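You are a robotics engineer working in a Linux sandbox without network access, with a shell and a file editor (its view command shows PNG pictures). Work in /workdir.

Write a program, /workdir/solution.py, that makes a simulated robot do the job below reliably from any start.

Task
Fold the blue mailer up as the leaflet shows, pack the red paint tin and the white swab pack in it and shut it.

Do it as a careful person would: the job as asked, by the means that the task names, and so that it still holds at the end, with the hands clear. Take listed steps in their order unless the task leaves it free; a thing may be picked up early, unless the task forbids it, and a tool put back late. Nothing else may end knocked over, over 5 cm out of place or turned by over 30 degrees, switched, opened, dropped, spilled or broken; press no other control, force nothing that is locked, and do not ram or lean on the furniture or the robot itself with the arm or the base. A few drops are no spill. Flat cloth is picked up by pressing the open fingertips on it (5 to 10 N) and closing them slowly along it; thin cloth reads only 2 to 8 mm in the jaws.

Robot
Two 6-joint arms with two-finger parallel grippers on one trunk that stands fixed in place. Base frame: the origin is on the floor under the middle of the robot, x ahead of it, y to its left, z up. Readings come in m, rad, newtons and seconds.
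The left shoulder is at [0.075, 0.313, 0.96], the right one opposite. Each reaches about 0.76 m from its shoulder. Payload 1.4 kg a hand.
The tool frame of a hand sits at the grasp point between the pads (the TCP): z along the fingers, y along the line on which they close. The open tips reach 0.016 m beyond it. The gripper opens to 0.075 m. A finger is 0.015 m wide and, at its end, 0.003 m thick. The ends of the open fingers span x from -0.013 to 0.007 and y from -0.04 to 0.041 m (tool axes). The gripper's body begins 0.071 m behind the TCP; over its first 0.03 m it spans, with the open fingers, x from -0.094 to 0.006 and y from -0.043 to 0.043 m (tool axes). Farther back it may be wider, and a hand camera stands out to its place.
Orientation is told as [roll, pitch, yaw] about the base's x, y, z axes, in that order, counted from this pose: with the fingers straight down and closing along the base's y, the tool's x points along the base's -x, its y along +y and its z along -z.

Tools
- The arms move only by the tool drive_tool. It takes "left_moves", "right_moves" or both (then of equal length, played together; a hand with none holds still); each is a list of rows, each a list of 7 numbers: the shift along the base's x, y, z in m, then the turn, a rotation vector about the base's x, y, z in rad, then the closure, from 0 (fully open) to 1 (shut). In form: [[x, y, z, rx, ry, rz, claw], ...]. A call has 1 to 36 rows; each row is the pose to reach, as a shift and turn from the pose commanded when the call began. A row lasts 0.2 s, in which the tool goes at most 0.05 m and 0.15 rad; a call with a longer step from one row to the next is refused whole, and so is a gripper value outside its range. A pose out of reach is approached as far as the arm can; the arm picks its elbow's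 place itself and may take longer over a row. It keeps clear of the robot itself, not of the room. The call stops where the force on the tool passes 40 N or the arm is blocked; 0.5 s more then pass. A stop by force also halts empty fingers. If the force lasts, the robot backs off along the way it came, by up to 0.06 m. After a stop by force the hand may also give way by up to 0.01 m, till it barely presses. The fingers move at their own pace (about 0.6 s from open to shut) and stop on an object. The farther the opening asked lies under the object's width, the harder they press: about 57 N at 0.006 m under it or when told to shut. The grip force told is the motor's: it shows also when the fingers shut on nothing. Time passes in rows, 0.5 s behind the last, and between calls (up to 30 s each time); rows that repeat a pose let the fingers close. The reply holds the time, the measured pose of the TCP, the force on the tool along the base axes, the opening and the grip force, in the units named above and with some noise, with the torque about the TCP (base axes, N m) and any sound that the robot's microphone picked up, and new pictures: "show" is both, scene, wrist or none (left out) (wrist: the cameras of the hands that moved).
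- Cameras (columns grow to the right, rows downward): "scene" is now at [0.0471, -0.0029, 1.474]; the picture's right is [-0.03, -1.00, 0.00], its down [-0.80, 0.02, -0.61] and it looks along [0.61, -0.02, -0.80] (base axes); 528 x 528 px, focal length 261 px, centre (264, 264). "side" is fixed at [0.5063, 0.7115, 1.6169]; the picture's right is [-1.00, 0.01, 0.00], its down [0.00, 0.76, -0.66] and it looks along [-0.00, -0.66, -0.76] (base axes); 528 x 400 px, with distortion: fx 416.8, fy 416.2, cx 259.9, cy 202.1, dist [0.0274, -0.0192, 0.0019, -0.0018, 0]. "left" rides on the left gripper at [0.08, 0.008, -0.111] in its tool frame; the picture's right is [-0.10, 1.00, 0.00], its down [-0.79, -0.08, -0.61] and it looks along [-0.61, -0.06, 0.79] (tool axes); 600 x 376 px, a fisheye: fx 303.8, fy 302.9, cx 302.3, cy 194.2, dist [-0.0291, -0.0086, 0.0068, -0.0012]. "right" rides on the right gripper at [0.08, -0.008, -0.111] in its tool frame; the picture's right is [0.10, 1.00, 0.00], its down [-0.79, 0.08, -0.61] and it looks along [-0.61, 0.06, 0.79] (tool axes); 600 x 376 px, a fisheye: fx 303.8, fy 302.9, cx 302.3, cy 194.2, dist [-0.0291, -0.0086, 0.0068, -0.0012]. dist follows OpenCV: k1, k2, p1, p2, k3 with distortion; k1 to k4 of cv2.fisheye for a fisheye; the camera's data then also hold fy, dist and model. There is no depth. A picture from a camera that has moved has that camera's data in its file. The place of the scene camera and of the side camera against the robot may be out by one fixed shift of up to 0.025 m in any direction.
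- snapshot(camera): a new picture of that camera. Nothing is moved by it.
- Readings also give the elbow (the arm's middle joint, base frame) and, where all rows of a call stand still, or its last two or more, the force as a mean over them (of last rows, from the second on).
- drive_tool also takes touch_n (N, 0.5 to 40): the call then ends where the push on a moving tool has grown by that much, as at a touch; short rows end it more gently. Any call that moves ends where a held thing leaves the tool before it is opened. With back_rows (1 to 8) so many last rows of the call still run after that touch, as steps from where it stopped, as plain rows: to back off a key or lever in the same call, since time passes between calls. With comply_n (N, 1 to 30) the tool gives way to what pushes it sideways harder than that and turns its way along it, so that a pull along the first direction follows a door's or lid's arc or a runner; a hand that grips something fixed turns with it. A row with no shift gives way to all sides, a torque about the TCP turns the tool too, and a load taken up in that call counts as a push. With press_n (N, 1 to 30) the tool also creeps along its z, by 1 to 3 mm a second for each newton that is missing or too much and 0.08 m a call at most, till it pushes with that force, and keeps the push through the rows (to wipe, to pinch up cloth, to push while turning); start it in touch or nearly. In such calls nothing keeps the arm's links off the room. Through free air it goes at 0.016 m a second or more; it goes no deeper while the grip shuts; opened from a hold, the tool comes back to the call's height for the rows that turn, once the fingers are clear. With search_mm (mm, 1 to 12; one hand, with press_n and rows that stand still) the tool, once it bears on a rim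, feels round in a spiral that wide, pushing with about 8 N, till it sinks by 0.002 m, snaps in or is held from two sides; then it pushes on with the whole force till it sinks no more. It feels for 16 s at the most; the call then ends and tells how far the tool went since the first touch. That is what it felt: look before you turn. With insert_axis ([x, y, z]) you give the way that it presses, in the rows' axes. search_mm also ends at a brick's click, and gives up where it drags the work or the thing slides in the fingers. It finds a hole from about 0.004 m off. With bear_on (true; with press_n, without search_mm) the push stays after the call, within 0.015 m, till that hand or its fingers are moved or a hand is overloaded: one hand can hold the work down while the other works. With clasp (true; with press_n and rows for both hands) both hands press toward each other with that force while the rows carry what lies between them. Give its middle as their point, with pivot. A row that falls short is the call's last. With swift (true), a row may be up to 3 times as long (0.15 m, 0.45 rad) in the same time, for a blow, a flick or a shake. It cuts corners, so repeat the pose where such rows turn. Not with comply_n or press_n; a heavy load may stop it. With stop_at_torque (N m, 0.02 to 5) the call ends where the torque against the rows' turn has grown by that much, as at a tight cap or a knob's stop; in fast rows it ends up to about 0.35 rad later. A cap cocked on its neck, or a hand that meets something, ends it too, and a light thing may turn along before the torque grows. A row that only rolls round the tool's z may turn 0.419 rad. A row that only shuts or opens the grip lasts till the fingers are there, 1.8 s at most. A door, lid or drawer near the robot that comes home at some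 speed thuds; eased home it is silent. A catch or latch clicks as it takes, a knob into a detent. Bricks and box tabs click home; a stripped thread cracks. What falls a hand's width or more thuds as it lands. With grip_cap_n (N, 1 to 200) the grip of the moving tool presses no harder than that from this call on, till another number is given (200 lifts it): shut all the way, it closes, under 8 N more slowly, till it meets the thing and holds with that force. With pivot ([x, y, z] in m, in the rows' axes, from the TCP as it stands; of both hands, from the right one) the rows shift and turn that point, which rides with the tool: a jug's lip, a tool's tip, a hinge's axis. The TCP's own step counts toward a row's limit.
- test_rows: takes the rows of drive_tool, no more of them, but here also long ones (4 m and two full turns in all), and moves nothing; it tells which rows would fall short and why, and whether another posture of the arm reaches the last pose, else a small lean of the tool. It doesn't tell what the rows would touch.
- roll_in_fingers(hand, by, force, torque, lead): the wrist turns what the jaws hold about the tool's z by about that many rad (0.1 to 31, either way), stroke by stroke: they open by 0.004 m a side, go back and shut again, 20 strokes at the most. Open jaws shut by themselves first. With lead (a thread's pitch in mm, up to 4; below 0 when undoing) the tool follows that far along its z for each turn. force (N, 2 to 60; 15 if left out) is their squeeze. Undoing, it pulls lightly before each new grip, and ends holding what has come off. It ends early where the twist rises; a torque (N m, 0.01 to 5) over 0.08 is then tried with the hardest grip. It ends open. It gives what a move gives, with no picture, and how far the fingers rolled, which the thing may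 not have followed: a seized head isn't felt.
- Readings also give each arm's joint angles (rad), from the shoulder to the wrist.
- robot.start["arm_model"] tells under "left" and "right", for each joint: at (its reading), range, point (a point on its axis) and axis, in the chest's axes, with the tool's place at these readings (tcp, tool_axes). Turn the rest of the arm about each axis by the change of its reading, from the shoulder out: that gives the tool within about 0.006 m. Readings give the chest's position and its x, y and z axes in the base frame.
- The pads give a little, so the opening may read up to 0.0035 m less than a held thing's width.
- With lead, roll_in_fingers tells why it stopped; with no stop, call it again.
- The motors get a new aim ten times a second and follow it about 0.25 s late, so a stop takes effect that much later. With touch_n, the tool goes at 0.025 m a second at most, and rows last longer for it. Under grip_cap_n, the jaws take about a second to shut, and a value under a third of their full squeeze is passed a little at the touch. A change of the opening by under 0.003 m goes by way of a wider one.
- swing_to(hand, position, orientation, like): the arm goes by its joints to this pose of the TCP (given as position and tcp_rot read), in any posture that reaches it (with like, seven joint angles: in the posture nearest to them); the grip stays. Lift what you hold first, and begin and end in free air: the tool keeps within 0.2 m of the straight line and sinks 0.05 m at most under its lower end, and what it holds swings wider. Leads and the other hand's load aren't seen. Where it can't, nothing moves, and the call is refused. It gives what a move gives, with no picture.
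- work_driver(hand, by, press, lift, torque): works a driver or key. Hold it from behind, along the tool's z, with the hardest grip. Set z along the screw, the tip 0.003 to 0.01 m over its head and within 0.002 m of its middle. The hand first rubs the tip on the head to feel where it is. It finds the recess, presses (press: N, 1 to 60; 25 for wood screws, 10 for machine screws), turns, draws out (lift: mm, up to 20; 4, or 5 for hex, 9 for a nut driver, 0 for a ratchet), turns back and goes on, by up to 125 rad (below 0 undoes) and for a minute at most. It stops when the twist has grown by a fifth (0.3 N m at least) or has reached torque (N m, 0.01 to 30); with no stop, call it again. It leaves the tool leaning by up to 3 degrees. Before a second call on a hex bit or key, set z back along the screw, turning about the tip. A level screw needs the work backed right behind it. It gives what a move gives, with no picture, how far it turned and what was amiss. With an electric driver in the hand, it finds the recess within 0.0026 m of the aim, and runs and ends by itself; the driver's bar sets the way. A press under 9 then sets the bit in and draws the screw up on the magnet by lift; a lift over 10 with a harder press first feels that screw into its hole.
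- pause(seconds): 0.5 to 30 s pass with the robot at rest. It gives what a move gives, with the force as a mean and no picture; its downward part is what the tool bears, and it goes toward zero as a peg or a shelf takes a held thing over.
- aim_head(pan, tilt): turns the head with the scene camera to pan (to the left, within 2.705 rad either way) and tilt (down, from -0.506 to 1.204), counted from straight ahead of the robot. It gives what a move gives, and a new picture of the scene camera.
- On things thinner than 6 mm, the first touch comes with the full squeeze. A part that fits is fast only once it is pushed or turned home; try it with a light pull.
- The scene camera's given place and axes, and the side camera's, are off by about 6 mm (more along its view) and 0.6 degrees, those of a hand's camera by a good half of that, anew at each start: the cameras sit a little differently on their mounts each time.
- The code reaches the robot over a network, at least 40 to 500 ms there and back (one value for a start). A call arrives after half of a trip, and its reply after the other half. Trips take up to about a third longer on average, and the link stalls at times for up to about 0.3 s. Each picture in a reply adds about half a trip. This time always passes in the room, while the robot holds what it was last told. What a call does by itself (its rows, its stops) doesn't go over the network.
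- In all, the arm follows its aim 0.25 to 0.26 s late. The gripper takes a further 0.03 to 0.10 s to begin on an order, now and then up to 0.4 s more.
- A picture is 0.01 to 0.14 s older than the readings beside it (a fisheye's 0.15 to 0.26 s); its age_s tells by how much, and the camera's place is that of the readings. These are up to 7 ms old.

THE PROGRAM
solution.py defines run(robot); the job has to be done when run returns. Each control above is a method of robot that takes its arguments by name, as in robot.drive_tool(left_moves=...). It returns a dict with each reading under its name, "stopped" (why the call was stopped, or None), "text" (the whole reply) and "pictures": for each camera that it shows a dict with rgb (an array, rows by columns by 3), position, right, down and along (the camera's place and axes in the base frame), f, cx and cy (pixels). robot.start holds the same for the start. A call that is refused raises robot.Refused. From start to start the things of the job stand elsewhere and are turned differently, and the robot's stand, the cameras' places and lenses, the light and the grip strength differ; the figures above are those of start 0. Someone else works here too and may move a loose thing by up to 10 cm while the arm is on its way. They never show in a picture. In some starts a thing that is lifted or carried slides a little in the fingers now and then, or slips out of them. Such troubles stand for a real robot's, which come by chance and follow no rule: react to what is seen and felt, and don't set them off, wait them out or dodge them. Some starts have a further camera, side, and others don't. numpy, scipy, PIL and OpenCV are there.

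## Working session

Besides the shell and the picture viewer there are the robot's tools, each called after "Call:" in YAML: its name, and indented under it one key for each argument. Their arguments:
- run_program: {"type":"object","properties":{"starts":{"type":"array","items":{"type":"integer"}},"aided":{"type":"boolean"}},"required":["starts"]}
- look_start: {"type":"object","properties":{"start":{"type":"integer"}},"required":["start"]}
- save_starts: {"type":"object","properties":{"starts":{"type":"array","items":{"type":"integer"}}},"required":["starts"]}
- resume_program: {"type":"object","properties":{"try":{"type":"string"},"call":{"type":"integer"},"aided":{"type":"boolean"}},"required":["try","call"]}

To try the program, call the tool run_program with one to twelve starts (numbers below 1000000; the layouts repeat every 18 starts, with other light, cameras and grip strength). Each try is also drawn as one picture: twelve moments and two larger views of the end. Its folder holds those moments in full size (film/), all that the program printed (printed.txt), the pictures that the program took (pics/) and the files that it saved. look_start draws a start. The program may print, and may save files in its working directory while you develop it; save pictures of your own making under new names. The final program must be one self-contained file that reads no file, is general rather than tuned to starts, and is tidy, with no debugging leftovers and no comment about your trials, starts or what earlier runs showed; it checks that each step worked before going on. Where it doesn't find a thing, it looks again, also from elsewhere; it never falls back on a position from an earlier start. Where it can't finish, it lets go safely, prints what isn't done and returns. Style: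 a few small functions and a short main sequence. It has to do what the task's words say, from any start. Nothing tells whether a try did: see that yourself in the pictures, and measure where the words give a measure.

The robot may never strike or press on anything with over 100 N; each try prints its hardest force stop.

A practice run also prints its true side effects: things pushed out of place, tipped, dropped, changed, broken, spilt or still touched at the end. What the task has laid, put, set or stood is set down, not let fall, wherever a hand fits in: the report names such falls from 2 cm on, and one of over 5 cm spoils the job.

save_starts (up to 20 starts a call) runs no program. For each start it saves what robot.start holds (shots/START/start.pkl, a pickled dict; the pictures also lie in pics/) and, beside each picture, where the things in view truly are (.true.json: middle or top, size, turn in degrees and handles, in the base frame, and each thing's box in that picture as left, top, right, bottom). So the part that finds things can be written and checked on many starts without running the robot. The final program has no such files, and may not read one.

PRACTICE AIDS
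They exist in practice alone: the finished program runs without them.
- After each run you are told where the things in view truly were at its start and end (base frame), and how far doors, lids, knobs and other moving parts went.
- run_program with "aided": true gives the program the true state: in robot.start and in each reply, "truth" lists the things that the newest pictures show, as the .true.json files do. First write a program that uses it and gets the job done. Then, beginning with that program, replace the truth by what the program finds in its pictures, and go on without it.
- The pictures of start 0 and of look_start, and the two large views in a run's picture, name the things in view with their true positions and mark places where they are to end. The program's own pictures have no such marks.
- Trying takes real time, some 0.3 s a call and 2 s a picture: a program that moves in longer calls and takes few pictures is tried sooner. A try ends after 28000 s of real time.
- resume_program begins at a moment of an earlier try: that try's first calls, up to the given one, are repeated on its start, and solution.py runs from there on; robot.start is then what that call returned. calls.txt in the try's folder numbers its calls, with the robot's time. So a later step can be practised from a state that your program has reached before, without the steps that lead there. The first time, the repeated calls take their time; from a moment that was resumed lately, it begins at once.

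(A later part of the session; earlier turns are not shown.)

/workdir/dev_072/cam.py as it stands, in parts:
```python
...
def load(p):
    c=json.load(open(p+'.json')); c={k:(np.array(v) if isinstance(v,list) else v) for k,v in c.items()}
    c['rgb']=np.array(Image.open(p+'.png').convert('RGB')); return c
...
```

```bash
cd /workdir; sed -n 300,358p dev/core.py; echo ......; sed -n 328,382p dev/steps.py
```

```text
        return span[8:-8][best], fall.max(1) > 5


class Belief:
    """Kalman estimate of the arms' and cameras' errors, the mailer's pose and its crease angles."""
    CAMERA = {'left': np.arange(12), 'right': np.arange(12, 24), 'scene': np.arange(24, 30)}
    SHAKE, TRUNK, POSE = np.arange(30, 36), np.arange(36, 42), np.arange(42, 46)
    BLEED = {'left': 46, 'right': 47, 'scene': 48}
    ANGLES = np.arange(49, 49 + len(CREASES))

    def __init__(self):
        hand = [0.3] * 3 + [3, 3, 5] + [2, 1, 1, 3, 2, 2.5]
        scene, trunk = [0.7] * 3 + [14] * 3, [0.5, 0.7, 3, 4, 4, 4]
        spread = hand * 2 + scene + [0] * 6 + trunk + [0, 0, 20, 0] + [0.15, 0.15, 0.3] + [0.05] * len(CREASES)
        self.mean, self.cov = np.zeros(len(spread)), np.diag(np.square(spread))
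        self.mean[self.POSE] = 400, 0, 740, -90
        self.mean[list(self.BLEED.values())] = 0.1, 0.1, 1.2
        self.mean[self.TRUNK[1]] = 0.7
        self.random = np.random.default_rng(0)

    def angles(self, x=None):
        return dict(zip(CREASES, (self.mean if x is None else x)[self.ANGLES]))

    def from_room(self, place, axes, x):
        """A pose in the room, in the frame that the arms stand in."""
        swing, chest = turn(x[self.TRUNK[:3]]), 960 * UP
        return swing @ (place - chest) + chest + x[self.TRUNK[3:]], swing @ axes

    def frame(self, x=None):
        """Origin and axes of the mailer: u to its right, v toward its lid, w up."""
        x = self.mean if x is None else x
        return self.from_room(x[self.POSE[:3]], turn(x[self.POSE[3]] * UP), x)

    def reset(self, index, value, spread):
        self.cov[index, :] = self.cov[:, index] = 0
        self.mean[index], self.cov[index, index] = value, np.square(spread)

    def expect(self, crease, angle, spread):
        self.reset(self.ANGLES[CREASES.index(crease)], angle, spread)

    def loosen(self, shift, yaw):
        index = self.POSE[[0, 1, 3]]
        self.cov[index, index] += np.square([shift, shift, yaw])

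    def camera(self, picture, x=None):
        x = self.mean if x is None else x
        errors = x[self.CAMERA[picture.name]]
        if picture.arm:
            return picture.camera(errors + np.r_[np.zeros(6), x[self.SHAKE]])
        place, axes = picture.camera(errors)
        place, axes = self.from_room(place, axes.T, x)
        return place, axes.T

    def pixels(self, picture, x, outward=0):
        """Where the outlines of the panels' visible faces lie in a picture."""
        place, axes = self.camera(picture, x)
        origin, frame = self.frame(x)
        eye, points = (place - origin) @ frame, []
        for (rot, shift), (flat, normals, _) in zip(panel_frames(self.angles(x)).values(), OUTLINES):
......
    worker.belief.loosen(5, 2)


def raise_front_wall(worker, name):
    """The other hand lays the lid back so that the base rears up; this one takes the front wall and stands it up."""
    belief, other = worker.belief, OTHER[name]
    worker.move(speed=(30, 15, 12), **{other: sided(name, topple_path()), name: sided(name, [Way((215, -40, 190), tool(70, 20, -25), OPEN)])})
    worker.move(**{other: unpress(worker, other) + sided(other, [Way((220, 110, 150), tool(60, 20, -20))])}, hold=1)
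    belief.expect('back', 69, 6)
    belief.expect('base', 69, 6)
    belief.loosen(6, 3)
    worker.look(name, 'scene', rough=True)
    base = belief.angles()['base']
    go(worker, name, [grasp_front(base, 0, OPEN, depth=-30), grasp_front(base, 0, OPEN)], speed=(30, 15))
    go(worker, name, [grasp_front(base, 0)], hold=2)
    go(worker, name, [grasp_front(tipped, front, press=2) for tipped, front in (
        (base - 10, 15), (base - 20, 35), (base - 30, 52), (20, 75), (10, 90), (0, 105), (0, 88))], speed=12)
    belief.expect('base', 0, 0.1)
    belief.expect('front', 88, 3)
    belief.expect('back', 68, 5)
    anchor(worker, name)
    worker.place = max(350, worker.place[0]), worker.place[1]
    carry(worker)
    go(worker, other, [ASIDE], hold=1)


def straighten_back_wall(worker, name):
    """Push the back wall, which the folding has opened, upright again by the lid's flat wing."""
    path = [nudge(slope) for slope in (60, 75, 85, 95)]
    go(worker, name, unloaded([path[0].moved(90, 0, 30), path[0].moved(50, 10, 15)]) + path, speed=(30, 20, 20, 12))
    worker.snap('scene')
    go(worker, name, unloaded([path[1], path[0].moved(110, 0, 30)]), speed=(12, 20))
    worker.belief.expect('back', 82, 4)


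def prebend_side(worker, name):
    """With a fingertip under the side wall: bend it up once, so that it stays raised, and come back under it."""
    path = raise_path()
    low = path[0].moved(40, 0, 0)
    work(worker, name, path, speed=12)
    work(worker, name, unloaded(path[-2::-1] + [low, low.moved(0, 20, 70)]), speed=15)
    worker.belief.expect(name + ' outer', 41, 5)
    straighten_back_wall(worker, name)
    go(worker, name, unloaded([low.moved(0, 20, 70), UNDER.moved(35, -5, 5), UNDER.moved(0, 0, 2)]), speed=(30, 20, 12))


def anchor(worker, name):
    """Note how the front wall sits in the hand that pinches it."""
    rot, shift = panel_frames(worker.belief.angles())['front']
    hand = worker.belief.frame()[1].T @ worker.arms[name].pose()[1]
    worker.holder, worker.pinch = name, Way((worker.tip(name) - shift) @ rot, rot.T @ hand)


def holding(worker, base=0, front=86, force=(0, 0, -7)):
    """Path point at which the holding hand keeps the base and the front wall at these angles."""
```

```bash
cd /workdir; grep -v '^t=' runs/073_start8/out.txt | cut -c1-220; echo; grep -v '^t=' runs/073_start14/out.txt | cut -c1-220 | head -50; ls runs/073_start8; ls -la --time-style=full-iso runs/073_start8 | head -20; nproc
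```

```text
== lay_out
FIND True [307.5  54.1 733.8 -66.4] [0.309, 0.053, 0.741] -67.0
LOOK ('left', 'right') [158, 219] [306.2  48.9 735.3 -66.3] true [0.309, 0.053, 0.741] -67.0 
LOOK ('left', 'right') [156, 204] [303.9  56.2 736.5 -66.5] true [0.309, 0.053, 0.741] -67.0 
LOOK ('left', 'right') [113, 102] [302.3  55.6 738.1 -66.4] true [0.309, 0.053, 0.741] -67.0 
LOOK ('left', 'right') [118, 98] [300.6  55.2 737.2 -66.5] true [0.309, 0.053, 0.741] -67.0 
ITEM tin [-374.5   63.2   51.6] [-372.1   66.2   51. ] [22, 0, 0]
ITEM swab pack [274.  -6.  45.] [279.3  -3.4  46.1] [12, 0, 0]
LOOK ('left', 'right', 'scene') [140, 126, 201] [301.8  54.8 739.1 -66.4] true [0.309, 0.053, 0.741] -67.0 
SPAN -2.057298268896716
SNAP [0.312, -0.001] -88.0 
LOOK ('left', 'right', 'scene') [172, 153, 232] [303.6   0.8 738.  -88.6] true [0.312, -0.001, 0.742] -89.0 
== raise_walls
SPAN -5.5793220820212355
NOW 15.753958238177677
SNAP [0.309, -0.001] -89.0 rw=16
NOW 31.866695420709913
SNAP [0.309, -0.002] -89.0 rw=32
LOOK ('right', 'scene') [102, 230] [299.5  -4.  737.8 -89.8] true [0.307, -0.006, 0.742] -90.0 rw=6/10.4
SNAP [0.31, -0.002] -87.0 back=98 lid=4 rw=25
SNAP [0.31, -0.002] -87.0 back=138 lbe=-4 lfe=1 lid=7 rbe=-3
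LOOK ('left', 'right', 'scene') [139, 138, 182] [302.   -0.8 737.9 -87.1] true [0.309, -0.002, 0.742] -87.0 back=64/? rw=6/25.5
LOOK ('left', 'scene') [160, 204] [304.8   0.9 738.4 -87.1] true [0.339, -0.001, 0.791] -87.0 back=57/? rw=6/25.2 base=57/57
TRACK [349.3  -0.4 738.4 -90.5]
LOOK ('right', 'scene') [102, 190] [349.8  -0.9 738.4 -90.8] true [0.358, -0.004, 0.741] -91.0 front=85/84.9 back=64/55.5 rw=8/?
== fold_ears
SNAP [0.358, -0.004] -91.0 back=52 front=85 lid=0 rbe=161
SNAP [0.361, -0.003] -90.0 lbe=0 rbe=83 rfe=161
LOOK ('right', 'scene') [159, 198] [352.7  -0.2 738.5 -89.7] true [0.361, -0.003, 0.741] -90.0 front=85/84.9 back=61/52.2 rfe=87/82.4 rbe=82/82.9 rw=9/?
TRACK [351.4   0.2 738.5 -90. ]
LOOK ('left', 'scene') [102, 212] [354.6  -1.1 738.2 -90.4] true [0.36, -0.003, 0.742] -91.0 front=86/87.0 back=60/52.7 rfe=87/82.4 rbe=83/82.8 rw=9/?
TRACK [354.9  -0.8 738.2 -90.3]
SNAP [0.358, -0.003] -91.0 back=50 front=87 lbe=164 rfe=82
SNAP [0.36, -0.004] -92.0 lbe=86 lfe=155
LOOK ('left', 'scene') [138, 250] [352.9  -1.1 738.2 -91.3] true [0.36, -0.004, 0.741] -92.0 front=86/87.0 back=50/50.5 lfe=87/79.4 lbe=87/85.6 rfe=86/82.3 rbe=83/82.8 rw=9/?
TRACK [351.9  -1.2 738.2 -90.3]
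== roll_sides
TRACK [360.8  -3.5 738.2 -91.5]
SNAP [0.37, -0.008] -93.0 lbe=88 lfe=81 li=1 lo=36 lt=1 lw=7
TRACK [362.9  -5.4 738.2 -92.5]
SNAP [0.37, -0.007] -93.0 lfe=89 li=4 lo=85 lt=4 lw=2
TRACK [363.9  -5.5 738.2 -92.8]
TRACK [365.   -6.1 738.2 -93. ]
SNAP [0.37, -0.007] -93.0 back=64 lbe=89 li=90 lo=88 lt=32
SNAP [0.371, -0.008] -93.0 li=110 lo=90 lt=19
SNAP [0.371, -0.008] -93.0 lbe=92 li=105
SNAP [0.371, -0.008] -93.0 lbe=89 li=109
SNAP [0.371, -0.008] -93.0 lbe=91 li=106
SNAP [0.371, -0.008] -93.0 lbe=89 li=109 lt=18
SNAP [0.371, -0.008] -93.0 lbe=91 li=107
TROUBLE the left side wall is not locked

== lay_out
FIND True [ 452.5  -40.7  741.8 -116.1] [0.465, -0.042, 0.741] -116.0
LOOK ('left', 'right') [236, 177] [ 461.6  -40.5  740.7 -116.1] true [0.465, -0.042, 0.741] -116.0 
LOOK ('left', 'right') [220, 184] [ 461.1  -46.2  740.9 -116. ] true [0.465, -0.042, 0.741] -116.0 
LOOK ('left', 'right') [137, 150] [ 460.7  -46.3  742.2 -116. ] true [0.465, -0.042, 0.741] -116.0 
LOOK ('left', 'right') [115, 128] [ 459.1  -45.7  740.  -116. ] true [0.465, -0.042, 0.741] -116.0 
ITEM tin [-231.1  288.8   49.5] [-227.9  282.3   49.2] [40, 0, 0]
ITEM swab pack [401.4 252.4 121. ] [392.4 256.4 121. ] [31, 0, 0]
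LOOK ('left', 'right', 'scene') [197, 187, 227] [ 460.   -45.3  742.4 -116. ] true [0.465, -0.042, 0.741] -116.0 
SPAN -3.3994100150295026
SNAP [0.391, -0.045] -95.0 
LOOK ('left', 'right', 'scene') [216, 139, 176] [383.6 -47.4 743.2 -94.7] true [0.389, -0.044, 0.742] -95.0 
SPAN -4.179635890879922
SNAP [0.386, -0.038] -93.0 
LOOK ('left', 'right', 'scene') [150, 172, 244] [379.9 -41.  742.8 -92.1] true [0.385, -0.038, 0.742] -92.0 
== raise_walls
SPAN -9.714592400192203
NOW 15.229039840733723
SNAP [0.381, -0.04] -93.0 rw=16
NOW 51.62557109817432
SNAP [0.352, -0.1] -98.0 rw=69
LOOK ('right', 'scene') [11, 27] [361.7 -37.5 742.9 -97.6] true [0.352, -0.102, 0.742] -99.0 rw=24/63.4
SNAP [0.362, -0.098] -92.0 rw=60
SNAP [0.362, -0.098] -92.0 
LOOK ('left', 'right', 'scene') [29, 41, 39] [360.8 -34.8 743.6 -94.5] true [0.362, -0.099, 0.742] -92.0 back=77/0.0 rw=23/?
LOOK ('left', 'scene') [73, 37] [355.7 -54.4 743.5 -92.1] true [0.362, -0.098, 0.742] -92.0 back=79/-0.0 rw=18/60.2 base=60/0
TRACK [367.4 -19.3 743.5 -89.5]
LOOK ('right', 'scene') [17, 17] [368.9 -19.2 743.3 -90.6] true [0.362, -0.098, 0.742] -92.0 front=90/-0.2 back=80/-0.0 rw=19/?
== fold_ears
SNAP [0.362, -0.098] -92.0 
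SNAP [0.362, -0.098] -92.0 
LOOK ('right', 'scene') [18, 17] [367.6 -23.5 743.4 -96.1] true [0.362, -0.098, 0.741] -92.0 front=92/-0.2 back=79/0.0 rfe=90/0.9 rbe=90/0.3 rw=18/?
TRACK [379.3 -37.  743.4 -89.9]
LOOK ('left', 'scene') [5, 21] [372.  -35.6 743.2 -89.2] true [0.362, -0.098, 0.742] -92.0 front=92/-0.2 back=79/-0.4 rfe=90/0.9 rbe=90/0.3 rw=18/?
TRACK [360.1 -60.9 743.2 -90.7]
SNAP [0.362, -0.098] -92.0 
SNAP [0.362, -0.098] -92.0 
LOOK ('left', 'scene') [13, 57] [360.3 -53.2 742.7 -92.2] true [0.362, -0.098, 0.742] -92.0 front=92/-0.2 back=78/-0.4 lfe=90/0.9 lbe=89/1.0 rfe=90/0.9 rbe=90/0.3 rw=18/?
TRACK [366.2 -54.2 742.7 -90. ]
== roll_sides
TRACK [348.5 -67.9 742.7 -90.5]
SNAP [0.354, -0.102] -92.0 
TRACK [328.7 -83.7 742.7 -91.2]
SNAP [0.354, -0.102] -92.0 
TRACK [310.6 -90.5 742.7 -90.9]
TRACK [ 289.2 -109.6  742.7  -91.8]
   >>  ["right hand out of reach, approached as far as the arm can: row 7 (row 7: the arm would meet the robot's body; short by 0.005 m and 0.0 rad)"]
TROUBLE a hand was stopped
calls.txt
film
film.png
look0004.3_1.pkl
look0009.6_2.pkl
look0015.3_3.pkl
look0018.6_4.pkl
look0057.3_5.pkl
look0070.0_6.pkl
look0083.8_7.pkl
look0130.8_8.pkl
look0144.5_9.pkl
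look0158.1_10.pkl
look0186.0_11.pkl
look0199.0_12.pkl
look0227.4_13.pkl
out.txt
pics
printed.txt
solution.py
states.pkl
total 25732
drwxr-xr-x  4 agent agent    4096 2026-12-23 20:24:51.372350927 +0000 .
drwxr-xr-x 77 agent agent    4096 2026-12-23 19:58:11.328422784 +0000 ..
-rw-r--r--  1 agent agent    3134 1970-01-01 00:00:00.000000000 +0000 calls.txt
drwxr-xr-x  2 agent agent    4096 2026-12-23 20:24:51.348350929 +0000 film
-rw-r--r--  1 agent agent 1095575 1970-01-01 00:00:00.000000000 +0000 film.png
-rw-r--r--  1 agent agent 1394357 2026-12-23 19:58:33.600421783 +0000 look0004.3_1.pkl
-rw-r--r--  1 agent agent 1394357 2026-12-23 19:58:55.164420815 +0000 look0009.6_2.pkl
-rw-r--r--  1 agent agent 1394353 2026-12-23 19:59:14.804528284 +0000 look0015.3_3.pkl
-rw-r--r--  1 agent agent 1394353 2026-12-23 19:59:28.929545053 +0000 look0018.6_4.pkl
-rw-r--r--  1 agent agent 2231070 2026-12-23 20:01:50.612412936 +0000 look0057.3_5.pkl
-rw-r--r--  1 agent agent 2231086 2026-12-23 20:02:53.518199666 +0000 look0070.0_6.pkl
-rw-r--r--  1 agent agent 1552274 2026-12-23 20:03:50.606910591 +0000 look0083.8_7.pkl
-rw-r--r--  1 agent agent 2231097 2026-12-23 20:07:29.887045041 +0000 look0130.8_8.pkl
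-rw-r--r--  1 agent agent 1552298 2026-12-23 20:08:16.466935608 +0000 look0144.5_9.pkl
-rw-r--r--  1 agent agent 1552293 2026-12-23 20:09:26.421818973 +0000 look0158.1_10.pkl
-rw-r--r--  1 agent agent 1552293 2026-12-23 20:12:07.973175922 +0000 look0186.0_11.pkl
-rw-r--r--  1 agent agent 1552292 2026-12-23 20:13:27.634984401 +0000 look0199.0_12.pkl
-rw-r--r--  1 agent agent 1552292 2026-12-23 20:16:18.199940344 +0000 look0227.4_13.pkl
-rw-r--r--  1 agent agent    7757 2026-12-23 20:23:18.616355093 +0000 out.txt
2
```

```bash
cd /workdir; cut -c1-200 runs/035*/out.txt | tail -32; cat dev/e9.py; sed -n '/== raise_walls/,/== fold_ears/p' runs/073_start8/out.txt | cut -c1-170; cat runs/073_start8/printed.txt | tail -30
```

```text
t=54.9 l at [-24.1 -13.6   3. ] err [ 0.7 -3.7 -1.1] F [  0.3   0.9 -26. ] w0.0 
t=54.9 r at [151.  190.9   2.6] err [ 1.   0.7 -0.5] F [-0.2  2.3 -1.1] w0.0 
t=58.7 r at [ 77.7 192.3   3. ] err [ 5.7  2.1 -1.2] F [-5.1  3.9 -1.3] w0.0 
SNAP [0.287, 0.002, 0.741] -87.0 0 {'right wing': 54.8, 'back': 3.3}
t=61.1 r at [ 72.4 196.3  29.3] err [ 8.5  9.9 -0. ] F [-2.9  0.8  1.6] w0.0 
SNAP [0.288, 0.003, 0.741] -86.0 0 {'right wing': 46.3, 'lid': 4.6, 'back': 12.0}
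t=64.3 r at [ 73.1 174.2  65.6] err [ 9.2 11.4 -2.8] F [-5.  -5.2  2.9] w0.0 
SNAP [0.288, 0.003, 0.741] -86.0 0 {'right wing': 45.0, 'lid': 7.0, 'back': 30.3}
t=67.5 r at [ 69.3 136.6  93.1] err [ 6.   7.9 -2.7] F [-5.  -7.4  1.6] w0.0 
SNAP [0.289, 0.003, 0.741] -85.0 0 {'right wing': 38.0, 'back': 54.9, 'lid': 6.4}
t=70.8 r at [ 62.7  88.2 106.5] err [ 0.8 -0.5 -2.6] F [-1.3 -3.9 -1.2] w0.0 
SNAP [0.289, 0.003, 0.741] -85.0 0 {'right wing': 26.8, 'back': 81.5, 'lid': 6.3}
t=74.1 r at [ 53.   53.4 108.9] err [-4.9  4.2  1.5] F [-1.4 -0.1 -0.6] w0.0 
SNAP [0.289, 0.003, 0.741] -85.0 0 {'right wing': 26.8, 'lid': 3.5, 'back': 98.7}
t=78.9 r at [ 64.1 163.6  68.5] err [0.1 0.8 0.2] F [ 0.3  2.8 -1.8] w0.0 
SNAP [0.289, 0.003, 0.741] -85.0 0 {'right wing': 27.9, 'back': 52.2, 'lid': 1.4}
t=87.9 l at [-153.5   19.4    3.4] err [-1.5 -0.8 -1.5] F [  0.4   0.8 -23.2] w0.0 
t=89.0 l at [-154.3   19.3    2.7] err [-2.4 -0.9 -2.3] F [ -0.4  -0.1 -27. ] w0.0 
t=92.4 r at [ 53.4  47.2 108.5] err [-4.5 -1.9  1. ] F [-0.6  2.2 -1. ] w0.0 
SNAP [0.288, 0.004, 0.742] -85.0 0 {'left top': 1.2, 'right wing': 26.9, 'left back ear': -1.5, 'lid': 3.1, 'back': 102.5, 'left front ear': 1.3}
t=95.6 r at [29.8 16.9 80.5] err [-3.4 -4.6 -0.5] F [-0.1  0.6  0. ] w0.0 
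SNAP [0.288, 0.004, 0.742] -85.0 0 {'left top': 1.2, 'left back ear': -1.4, 'lid': 3.2, 'right wing': 26.9, 'back': 124.0, 'left front ear': 1.3}
t=99.0 r at [17.   1.9 61.5] err [ 0.5 -0.5  4.2] F [-1.7 -6.  -3. ] w0.0 
SNAP [0.288, 0.004, 0.741] -85.0 0 {'left top': 1.2, 'left back ear': -5.2, 'lid': 6.7, 'back': 138.2, 'right wing': 26.9, 'right back ear': -5.1, 'left front ear': 1.3}
t=102.3 r at [17.3 -4.2 55.1] err [ 7.5  6.2 22.4] F [ -6.4  -3.2 -16.2] w0.0 
SNAP [0.288, 0.004, 0.741] -85.0 0 {'left top': 1.2, 'left back ear': -19.9, 'lid': 3.2, 'back': 145.8, 'right wing': 26.9, 'right back ear': -19.9, 'left front ear': 1.3}
t=108.2 r at [ 63.2 111.  103.6] err [ 0.6  1.9 -0.7] F [-0.9 -0.2 -1.5] w0.0 
SNAP [0.288, 0.004, 0.742] -85.0 0 {'left top': 1.2, 'right wing': 26.8, 'left back ear': -7.4, 'right back ear': -7.4, 'lid': 1.4, 'left front ear': 1.3, 'back': 82.1, 'tuck': -1.2}
def run(robot):
    w=Worker(robot); B=w.belief
    first = Way((150, 190, 3), tool(0, 20, -55), at=(6,-3,16))
    w.move(speed=(30, 10, 4), left=press((-25,-10), tool(-90,10,5), 20), right=[first.moved(6,0,40), first.moved(2,0,7), first])
    w.move(speed=6, right=[first.moved(-40,0,0), first.moved(-78,0,1,force=(-2,0,1))])
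    w.snap('scene')
    path = lid_path(range(20, 101, 10))
    for part in (path[:1], path[1:3], path[3:5], path[5:7], path[7:]):
        w.move(speed=12, right=part); w.snap('right', 'scene')
    w.move(speed=15, right=unloaded(lid_path(range(90, 30, -10)))); w.snap('scene')
    B.expect('back',52,10)
    w.move(speed=(30,30,30,10,4), left=unpress(w,'left')+press((-152,20), tool(0,0,38), 22))
    path = lid_path(range(50, 161, 10))
    for part in (path[:6], path[6:8], path[8:10], path[10:]):
        w.move(speed=12, right=part); w.snap('right', 'scene')
    w.move(speed=15, right=unloaded(lid_path(range(150, 60, -10)))); w.snap('right','scene')
== raise_walls
t=76.9 R 151,197,1 e 1,0,1 F 1,-2,-4 w46 L -150,198,0 e 0,1,0 F 1,1,-4 w46
t=78.7 R 142,196,1 e -2,-1,1 F -13,-1,-3 w47 L -137,193,0 e 7,-4,0 F 13,2,-3 w47
SPAN -5.5793220820212355
t=80.1 R 140,194,16 e -3,-3,4 F -13,1,1 w47 L -137,192,0 e 7,-4,0 F 13,2,-4 w47
NOW 15.753958238177677
SNAP [0.309, -0.001] -89.0 rw=16
t=81.6 R 134,195,30 e -4,-2,3 F -12,1,-3 w47 L -137,192,-1 e 7,-4,-1 F 12,3,-2 w47
NOW 31.866695420709913
SNAP [0.309, -0.002] -89.0 rw=32
t=83.8 R 165,195,87 e 0,0,-3 F 1,-3,2 w46 L -165,190,58 e 2,-2,-1 F 0,0,1 w46
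LOOK ('right', 'scene') [102, 230] [299.5  -4.  737.8 -89.8] true [0.307, -0.006, 0.742] -90.0 rw=6/10.4
t=92.8 R 150,191,3 e 0,1,0 F 0,2,-1 w0 L -24,-14,4 e 0,-4,0 F 0,1,-27 w0
t=96.2 R 76,194,4 e 4,4,0 F -5,2,-2 w0
t=100.7 R 54,54,111 e -4,6,3 F -1,0,0 w0
SNAP [0.31, -0.002] -87.0 back=98 lid=4 rw=25
t=103.8 R 63,163,69 e -1,0,1 F 0,3,-1 w0
t=111.7 L -152,20,6 e 0,0,1 F 1,0,-9 w0
t=113.5 L -154,19,3 e -2,-1,-2 F -1,-1,-25 w0
t=118.4 R 16,2,61 e 0,0,4 F 0,-5,-3 w0
SNAP [0.31, -0.002] -87.0 back=138 lbe=-4 lfe=1 lid=7 rbe=-3
t=121.9 R 64,109,103 e 1,0,-1 F 0,5,-1 w0
t=129.8 R 206,0,110 e 1,0,0 F 0,-2,0 w0 L -202,3,107 e 3,3,-3 F -1,-3,-1 w0
t=130.8 R 206,0,110 e 1,0,0 F 0,-1,0 w0 L -206,1,111 e -1,1,1 F -1,-1,0 w0
LOOK ('left', 'right', 'scene') [139, 138, 182] [302.   -0.8 737.9 -87.1] true [0.309, -0.002, 0.742] -87.0 back=64/? rw=6/25.5
t=141.3 R 46,229,7 e 1,1,0 F -1,0,-6 w0 L -215,-40,191 e 0,0,1 F 0,0,0 w75
t=144.5 R 220,109,148 e 0,-1,-2 F 0,-1,0 w0
LOOK ('left', 'scene') [160, 204] [304.8   0.9 738.4 -87.1] true [0.339, -0.001, 0.791] -87.0 back=57/? rw=6/25.2 base=57/57
t=148.6 L -63,-28,134 e -1,0,-2 F 0,2,-2 w75
t=150.4 L -63,-27,133 e -1,1,-3 F -1,2,-2 w3
t=154.3 L -62,-58,43 e 0,2,0 F -3,-3,0 w3
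t=156.7 L -62,-60,41 e 0,0,-2 F 1,2,-10 w3
TRACK [349.3  -0.4 738.4 -90.5]
t=158.1 R 207,1,110 e 2,1,0 F 0,-3,0 w0
LOOK ('right', 'scene') [102, 190] [349.8  -0.9 738.4 -90.8] true [0.358, -0.004, 0.741] -91.0 front=85/84.9 back=64/55.5 rw=8/?
== fold_ears
Not done: the left side wall is not locked
```

```bash
cd /workdir; cat runs/073_start8/calls.txt | awk '{printf "%s %s %s | ", $1,$2,$3} END {print ""}' | cut -c1-4000; python3 - <<'E'
import json,glob
d=json.load(open(sorted(glob.glob('shots/8/pics/*scene.true.json'))[0]))
for t in (d['things'] if isinstance(d,dict) else d): print(t)
E
```

```text
1 0.1 s | 2 2.7 s | 3 4.3 s | 4 4.4 s | 5 4.6 s | 6 9.6 s | 7 9.7 s | 8 9.9 s | 9 15.3 s | 10 15.3 s | 11 15.5 s | 12 18.6 s | 13 18.7 s | 14 18.8 s | 15 19.8 s | 16 21.5 s | 17 23.3 s | 18 23.4 s | 19 25.3 s | 20 28.2 s | 21 29.2 s | 22 31.2 s | 23 32.8 s | 24 34.0 s | 25 36.0 s | 26 37.8 s | 27 37.9 s | 28 39.6 s | 29 42.4 s | 30 42.5 s | 31 44.5 s | 32 47.5 s | 33 48.5 s | 34 50.7 s | 35 52.3 s | 36 53.5 s | 37 55.5 s | 38 57.3 s | 39 57.4 s | 40 57.5 s | 41 57.6 s | 42 62.2 s | 43 63.6 s | 44 67.7 s | 45 67.8 s | 46 67.9 s | 47 70.0 s | 48 70.0 s | 49 70.2 s | 50 70.3 s | 51 76.9 s | 52 78.7 s | 53 80.1 s | 54 80.2 s | 55 81.6 s | 56 81.7 s | 57 83.8 s | 58 83.8 s | 59 84.0 s | 60 92.8 s | 61 96.2 s | 62 100.7 s | 63 100.8 s | 64 103.8 s | 65 111.7 s | 66 113.5 s | 67 118.4 s | 68 118.4 s | 69 121.9 s | 70 129.8 s | 71 130.8 s | 72 130.9 s | 73 131.0 s | 74 131.2 s | 75 141.3 s | 76 144.5 s | 77 144.6 s | 78 144.7 s | 79 148.6 s | 80 150.4 s | 81 154.3 s | 82 156.7 s | 83 158.1 s | 84 158.1 s | 85 158.3 s | 86 168.0 s | 87 169.8 s | 88 169.9 s | 89 170.0 s | 90 175.9 s | 91 181.9 s | 92 182.0 s | 93 182.1 s | 94 186.0 s | 95 186.1 s | 96 186.2 s | 97 190.0 s | 98 193.0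 s | 99 194.4 s | 100 195.6 s | 101 199.0 s | 102 199.1 s | 103 199.2 s | 104 201.4 s | 105 209.3 s | 106 211.1 s | 107 211.3 s | 108 211.4 s | 109 217.3 s | 110 223.4 s | 111 223.5 s | 112 223.6 s | 113 227.4 s | 114 227.7 s | 115 227.8 s | 116 232.1 s | 117 235.8 s | 118 238.2 s | 119 241.0 s | 120 244.7 s | 121 249.0 s | 122 254.0 s | 123 254.1 s | 124 256.9 s | 125 260.6 s | 126 264.3 s | 127 264.4 s | 128 267.8 s | 129 269.7 s | 130 271.3 s | 131 271.4 s | 132 271.5 s | 133 273.1 s | 134 274.5 s | 135 274.6 s | 136 276.7 s | 137 276.8 s | 138 278.6 s | 139 280.0 s | 140 280.1 s | 141 282.1 s | 142 282.2 s | 143 284.1 s | 144 285.4 s | 145 285.5 s | 146 287.6 s | 147 287.7 s | 148 289.7 s | 149 293.8 s | 
{'name': 'blue mailer', 'centre': [0.309, 0.053, 0.741], 'size': [0.196, 0.118, 0.003], 'yaw': -67.0, 'tilt': 0, 'foot_top_z': [0.74, 0.743], 'box': [233, 254, 289, 293]}
{'name': 'red paint tin', 'centre': [0.378, 0.376, 0.749], 'size': [0.12, 0.052, 0.019], 'yaw': 141.0, 'tilt': 0, 'foot_top_z': [0.74, 0.759], 'box': [168, 235, 200, 262]}
{'name': 'blue mailer inside', 'top': [0.313, 0.054, 0.743], 'size': [0.152, 0.091], 'yaw': -67.0}
{'name': 'white swab pack', 'centre': [0.307, -0.279, 0.75], 'size': [0.082, 0.05, 0.02], 'yaw': 136.0, 'tilt': 0, 'foot_top_z': [0.74, 0.76], 'box': [334, 267, 360, 291]}
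{'name': 'blue mailer right front ear', 'centre': [0.274, -0.094, 0.741], 'handles': [[0.286, -0.112, 0.741]], 'moves': 'turns', 'axis': [-0.92, -0.4, 0.0], 'pivot': [0.262, -0.071, 0.741], 'now': -0.0, 'shut_open': [90.0, 0.0], 'box': [289, 277, 306, 293]}
{'name': 'blue mailer front wall', 'centre': [0.225, 0.017, 0.741], 'moves': 'turns', 'axis': [-0.4, 0.92, 0.0], 'pivot': [0.255, 0.029, 0.741], 'now': 0.0, 'shut_open': [90.0, 0.0], 'box': [241, 278, 295, 303]}
{'name': 'blue mailer right outer wall', 'centre': [0.361, -0.068, 0.741], 'moves': 'turns', 'axis': [-0.92, -0.4, 0.0], 'pivot': [0.348, -0.037, 0.741], 'now': -0.0, 'shut_open': [90.0, 0.0], 'box': [280, 249, 298, 278]}
{'name': 'blue mailer right wall top', 'centre': [0.375, -0.1, 0.741], 'moves': 'turns', 'axis': [-0.92, -0.4, 0.0], 'pivot': [0.374, -0.097, 0.741], 'now': 0.0, 'shut_open': [90.0, 0.0]}
{'name': 'blue mailer right inner wall', 'centre': [0.389, -0.133, 0.741], 'handles': [[0.399, -0.155, 0.741]], 'moves': 'turns', 'axis': [-0.92, -0.4, 0.0], 'pivot': [0.376, -0.103, 0.741], 'now': 0.0, 'shut_open': [90.0, 0.0], 'box': [303, 253, 320, 272]}
{'name': 'blue mailer right back ear', 'centre': [0.44, -0.023, 0.741], 'handles': [[0.444, -0.043, 0.741]], 'moves': 'turns', 'axis': [-0.92, -0.4, 0.0], 'pivot': [0.431, 0.002, 0.741], 'now': 0.0, 'shut_open': [90.0, 0.0], 'box': [280, 238, 289, 251]}
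{'name': 'blue mailer back wall', 'centre': [0.393, 0.089, 0.741], 'moves': 'turns', 'axis': [0.4, -0.92, 0.0], 'pivot': [0.363, 0.076, 0.741], 'now': -0.0, 'shut_open': [90.0, 0.0], 'box': [229, 240, 273, 265]}
{'name': 'blue mailer left back ear', 'centre': [0.344, 0.2, 0.741], 'handles': [[0.332, 0.217, 0.741]], 'moves': 'turns', 'axis': [0.92, 0.4, 0.0], 'pivot': [0.356, 0.176, 0.741], 'now': 0.0, 'shut_open': [90.0, 0.0], 'box': [218, 252, 233, 268]}
{'name': 'blue mailer left front ear', 'centre': [0.178, 0.128, 0.741], 'handles': [[0.174, 0.149, 0.741]], 'moves': 'turns', 'axis': [0.92, 0.4, 0.0], 'pivot': [0.187, 0.103, 0.741], 'now': -0.0, 'shut_open': [90.0, 0.0], 'box': [228, 294, 243, 300]}
{'name': 'blue mailer left wall top', 'centre': [0.243, 0.206, 0.741], 'moves': 'turns', 'axis': [0.92, 0.4, 0.0], 'pivot': [0.244, 0.203, 0.741], 'now': 0.0, 'shut_open': [90.0, 0.0], 'box': [215, 271, 223, 298]}
{'name': 'blue mailer left inner wall', 'centre': [0.229, 0.238, 0.741], 'handles': [[0.219, 0.261, 0.741]], 'moves': 'turns', 'axis': [0.92, 0.4, 0.0], 'pivot': [0.242, 0.209, 0.741], 'now': 0.0, 'shut_open': [90.0, 0.0], 'box': [199, 271, 221, 298]}
{'name': 'blue mailer left outer wall', 'centre': [0.257, 0.173, 0.741], 'moves': 'turns', 'axis': [0.92, 0.4, 0.0], 'pivot': [0.27, 0.143, 0.741], 'now': -0.0, 'shut_open': [90.0, 0.0], 'box': [216, 265, 240, 298]}
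```

```bash
cd /workdir; ls runs/073_start8/film runs/073_start8/pics | head -90 | tr '\n' ' '; cat dev/post.py; sed -n '/== roll_sides/,$p' runs/073_start8/out.txt | cut -c1-150 | head -30; sed -n '/== raise_walls/,/LOOK/p' runs/073_start14/out.txt | cut -c1-150
```

```text
runs/073_start8/film: 00_0s.png 01_20s.png 02_51s.png 03_70s.png 04_82s.png 05_118s.png 06_141s.png 07_182s.png 08_199s.png 09_224s.png 10_272s.png 11_294s.png  runs/073_start8/pics: 000_left.json 000_left.png 000_right.json 000_right.png 000_scene.json 000_scene.png 000_side.json 000_side.png 001_scene.json 001_scene.png 004_left.json 004_left.png 005_right.json 005_right.png 008_left.json 008_left.png 009_right.json 009_right.png 012_left.json 012_left.png 013_right.json 013_right.png 015_left.json 015_left.png 016_right.json 016_right.png 017_scene.json 017_scene.png 020_left.json 020_left.png 032_scene.json 032_scene.png 035_right.json 035_right.png 047_left.json 047_left.png 048_right.json 048_right.png 049_scene.json 049_scene.png 054_left.json 054_left.png 055_right.json 055_right.png 058_left.json 058_left.png 059_right.json 059_right.png 060_scene.json 060_scene.png 065_scene.json 065_scene.png 067_scene.json 067_scene.png 069_right.json 069_right.png 070_scene.json 070_scene.png 076_scene.json 076_scene.png 083_scene.json 083_scene.png 088_left.json 088_left.png 089_right.json 089_right.png 090_scene.json 090_scene.png 094_left.json 094_left.png 095_scene.json 095_scene.png 102_right.json 102_right.png 103_scene.json # posture search helper: from post import *
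import pickle,numpy as np,cv2,itertools,sys
HINT={}; hint=lambda w,**k: w
exec(open("/workdir/dev/core.py").read()); exec(open('/workdir/dev/steps.py').read())
np.set_printoptions(precision=1,suppress=True,linewidth=200)
START=pickle.load(open('/workdir/shots/10/start.pkl','rb')); ARM={h:Arm(h,START) for h in HANDS}
_c={}
def cloud(gap):
    if gap in _c: return _c[gap]
    Z=np.arange(16,-72,-4.); zs=[-80,-55,-37,-12,16]; P={}
    pts=np.array([(x,s*(gap/2+y),z) for z in Z for x in np.linspace(6,np.interp(z,zs,[-94,-94,-55,-30,-9]),3+int((16-z)/6)) for y in (0,np.interp(z,zs,[27,27,17,8,3])) for s in (-1,1)])
    P['tip']=pts[pts[:,2]>-5]; P['finger']=pts[pts[:,2]<=-5]
    box=lambda x,y,z,d=8: np.array([(a,b,c) for a in np.linspace(*x,2+int((x[1]-x[0])/d)) for b in np.linspace(*y,2+int((y[1]-y[0])/d)) for c in np.linspace(*z,2+int((z[1]-z[0])/d)) if a in x or b in y or c in z])
    P['body']=np.r_[box((-94,6),(-50,50),(-101,-71)),box((-80,-8),(-36,36),(-230,-101),12)]
    P['cam']=np.r_[box((62,100),(-26,26),(-140,-102)),box((-8,62),(-15,15),(-128,-108))]
    _c[gap]=P; return P
SD={}
for n,p in PANELS.items():
    m=np.zeros((800,800),np.uint8); cv2.fillPoly(m,[np.round(np.array(p[3])+400).astype(np.int32)],1)
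    SD[n]=cv2.distanceTransform(1-m,cv2.DIST_L2,5)
def dist(pts,frames,skip=()):
    out={'table':pts[:,2].min()}
    for n,(rot,shift) in frames.items():
        if n in skip: continue
        q=(pts-shift)@rot; ij=np.clip(np.round(q[:,:2]+400).astype(int),0,799); d=SD[n][ij[:,1],ij[:,0]]; ins=q[d==0,2]
        out[n]=-min(ins.max(),-ins.min())-1.5 if len(ins) and ins.max()>0>ins.min() else np.hypot(d,q[:,2]).min()-1.5
    return out
def check(h,way,states,x0,y0=0,parts=('finger','body','cam'),skip=()):
    """worst clearances of a posture"""
    o=np.array([x0,y0,740.]); fr=turn([0,0,-90]); p=way.place-way.hand@way.at; res={}
    C={k:v@way.hand.T+p for k,v in cloud(way.gap).items()}
    for st in states:
        F=st if 'base' in st else panel_frames(st)
        for k in parts:
            for n,d in dist(C[k],F,skip).items():
                if k=='finger': d=d*2 if d>0 else d
                res[k+'/'+n]=min(res.get(k+'/'+n,99),d)
    wp=np.concatenate(list(C.values()))@fr.T+o; pl=wp[wp[:,2]<925]; res['plate']=pl[:,0].min()-165 if len(pl) else 99
    a=ARM[h]; q,miss=a.inverse(o+fr@p,fr@way.hand,np.array([-15*-SIDE[h],70,90,40,90,0.]) if 0 else a.reading)
    m=np.minimum(q-a.range[:,0],a.range[:,1]-q); m[2]=q[2]-40
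    res['joint%d'%m.argmin()]=m.min()*2-miss*5
    _,_,_,ax=a.forward(q); res['sing']=2*(np.degrees(np.arccos(abs(ax[5]@ax[2])))-12)
    return res
def show(res,n=4): return ' '.join(f'[{k} {v:.0f}]' for k,v in sorted(res.items(),key=lambda kv:kv[1])[:n])
def search(h,mk,grid,states,xs,top=6,**kw):
    states=[panel_frames(s) for s in states]; out=[]
    for g in itertools.product(*grid):
        res={}
        for x0 in xs:
            for k,v in check(h,mk(*g),states if x0==xs[0] else [],x0,**kw).items(): res[k]=min(v,res.get(k,99))
        out.append((min(res.values()),g,res))
    for s,g,res in sorted(out,key=lambda t:-t[0])[:top]: print(round(s),g,show(res))
from scipy.spatial import cKDTree
def handcloud(way): return np.concatenate(list(cloud(way.gap).values()))@way.hand.T+way.place-way.hand@way.at
HOLDER=cKDTree(handcloud(mirrored(grasp_front(0,90))))
def score(ways_states,skip=(),xs=(338,362),other=HOLDER,h='right'):
    res={}
    for i,(way,sts) in enumerate(ways_states):
        for j,x0 in enumerate(xs if i in (0,len(ways_states)-1) else xs[:1]):
            for k,v in check(h,way,sts if j==0 else [],x0,skip=skip).items(): res[k]=min(v,res.get(k,99))
        if other: res['hands']=min(res.get('hands',99),other.query(handcloud(way)[::3])[0].min()-32)
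    return res
def dp(steps,grid,f,maxstep,cap=14):
    G=np.array(list(itertools.product(*grid)),float); R=[[f(s,*g) for g in G] for s in steps]
    C=np.array([[np.exp(-min(cap,min(r.values()))/4) for r in row] for row in R])
    D=np.abs(G[:,None]-G[None]); T=np.where((D<=np.array(maxstep)+1e-6).all(2),D.sum(2)*0.0005,1e9)
    acc=C[0]; back=[]
    for c in C[1:]:
        M=acc[:,None]+T; back.append(M.argmin(0)); acc=M.min(0)+c
    i=acc.argmin(); idx=[i]
    for b in back[::-1]: i=b[i]; idx.append(i)
    for s,i,row in zip(steps,idx[::-1],R): print(s,G[i].astype(int).tolist(),show(row[i],3))
== roll_sides
t=235.8 L -258,-52,47 e -1,0,-1 F -2,2,-1 w0
t=238.2 R e 0,2,0 L -213,-43,8 e -1,-1,0 F 1,1,0 w0
t=241.0 R e 1,7,0 L -208,-31,32 e 2,-1,5 F 0,1,-1 w0
TRACK [360.8  -3.5 738.2 -91.5]
t=244.7 R e 0,2,0 L -105,-21,110 e 2,-1,1 F 0,-1,2 w0
t=249.0 R e 1,2,0 L -241,-1,118 e 1,-1,-2 F 0,0,3 w0
t=254.0 L -116,64,107 e -6,2,-6 F 3,-6,0 w0
SNAP [0.37, -0.008] -93.0 lbe=88 lfe=81 li=1 lo=36 lt=1 lw=7
t=256.9 L -220,155,104 e 0,-1,0 F -3,6,-1 w0
t=260.6 L -212,-44,10 e 0,-2,0 F 2,-1,2 w0
t=264.3 R e 1,1,-1 L -106,-15,117 e 2,-5,2 F 0,-2,1 w66
TRACK [362.9  -5.4 738.2 -92.5]
SNAP [0.37, -0.007] -93.0 lfe=89 li=4 lo=85 lt=4 lw=2
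t=267.8 R e 0,1,0 L -57,-8,92 e 9,-8,-1 F 1,2,-2 w66
TRACK [363.9  -5.5 738.2 -92.8]
t=269.7 R e 0,1,-1 L -63,-7,63 e 4,-7,-3 F -2,3,-4 w66
TRACK [365.   -6.1 738.2 -93. ]
t=271.3 R e 1,0,-1 L -60,-6,53 e 2,-1,7 F 1,4,-7 w44
SNAP [0.37, -0.007] -93.0 back=64 lbe=89 li=90 lo=88 lt=32
t=273.1 R e 0,0,-1 L -76,-4,49 e 7,1,22 F 1,3,-17 w33
t=274.5 R e 0,0,-1 L -85,-4,50 e 10,1,21 F 1,2,-13 w33
SNAP [0.371, -0.008] -93.0 li=110 lo=90 lt=19
t=276.7 R e 0,0,-1 L -84,-5,46 e 11,0,32 F 4,8,-32 w35
SNAP [0.371, -0.008] -93.0 lbe=92 li=105
t=278.6 R e 0,0,-1 L -75,-4,51 e 10,1,27 F 4,7,-14 w35
t=280.0 R e 0,0,-1 L -85,-4,51 e 9,2,22 F 2,5,-11 w34
SNAP [0.371, -0.008] -93.0 lbe=89 li=109
t=282.1 R e 1,0,-1 L -83,-5,47 e 11,0,33 F 4,8,-33 w35
SNAP [0.371, -0.008] -93.0 lbe=91 li=106
== raise_walls
t=117.5 R 149,198,2 e -1,1,2 F 0,-3,-4 w46 L -149,197,2 e 1,0,2 F 0,2,-5 w46
t=119.7 R 145,196,2 e 1,-1,2 F -14,1,-3 w47 L -130,193,2 e 15,-4,2 F 13,3,-3 w47
SPAN -9.714592400192203
t=121.3 R 143,195,17 e 0,-2,3 F -14,1,1 w47 L -130,193,1 e 14,-4,1 F 13,3,-2 w47
NOW 15.229039840733723
SNAP [0.381, -0.04] -93.0 rw=16
t=123.6 R 97,200,45 e -41,3,18 F -4,1,1 w46 L -121,190,2 e 24,-7,2 F 9,1,0 w46
NOW 51.62557109817432
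SNAP [0.352, -0.1] -98.0 rw=69
t=126.4 R 122,200,103 e -5,0,-2 F 0,1,1 w46 L -150,186,56 e 1,-3,-5 F 2,3,2 w46
LOOK ('right', 'scene') [11, 27] [361.7 -37.5 742.9 -97.6] true [0.352, -0.102, 0.742] -99.0 rw=24/63.4
```

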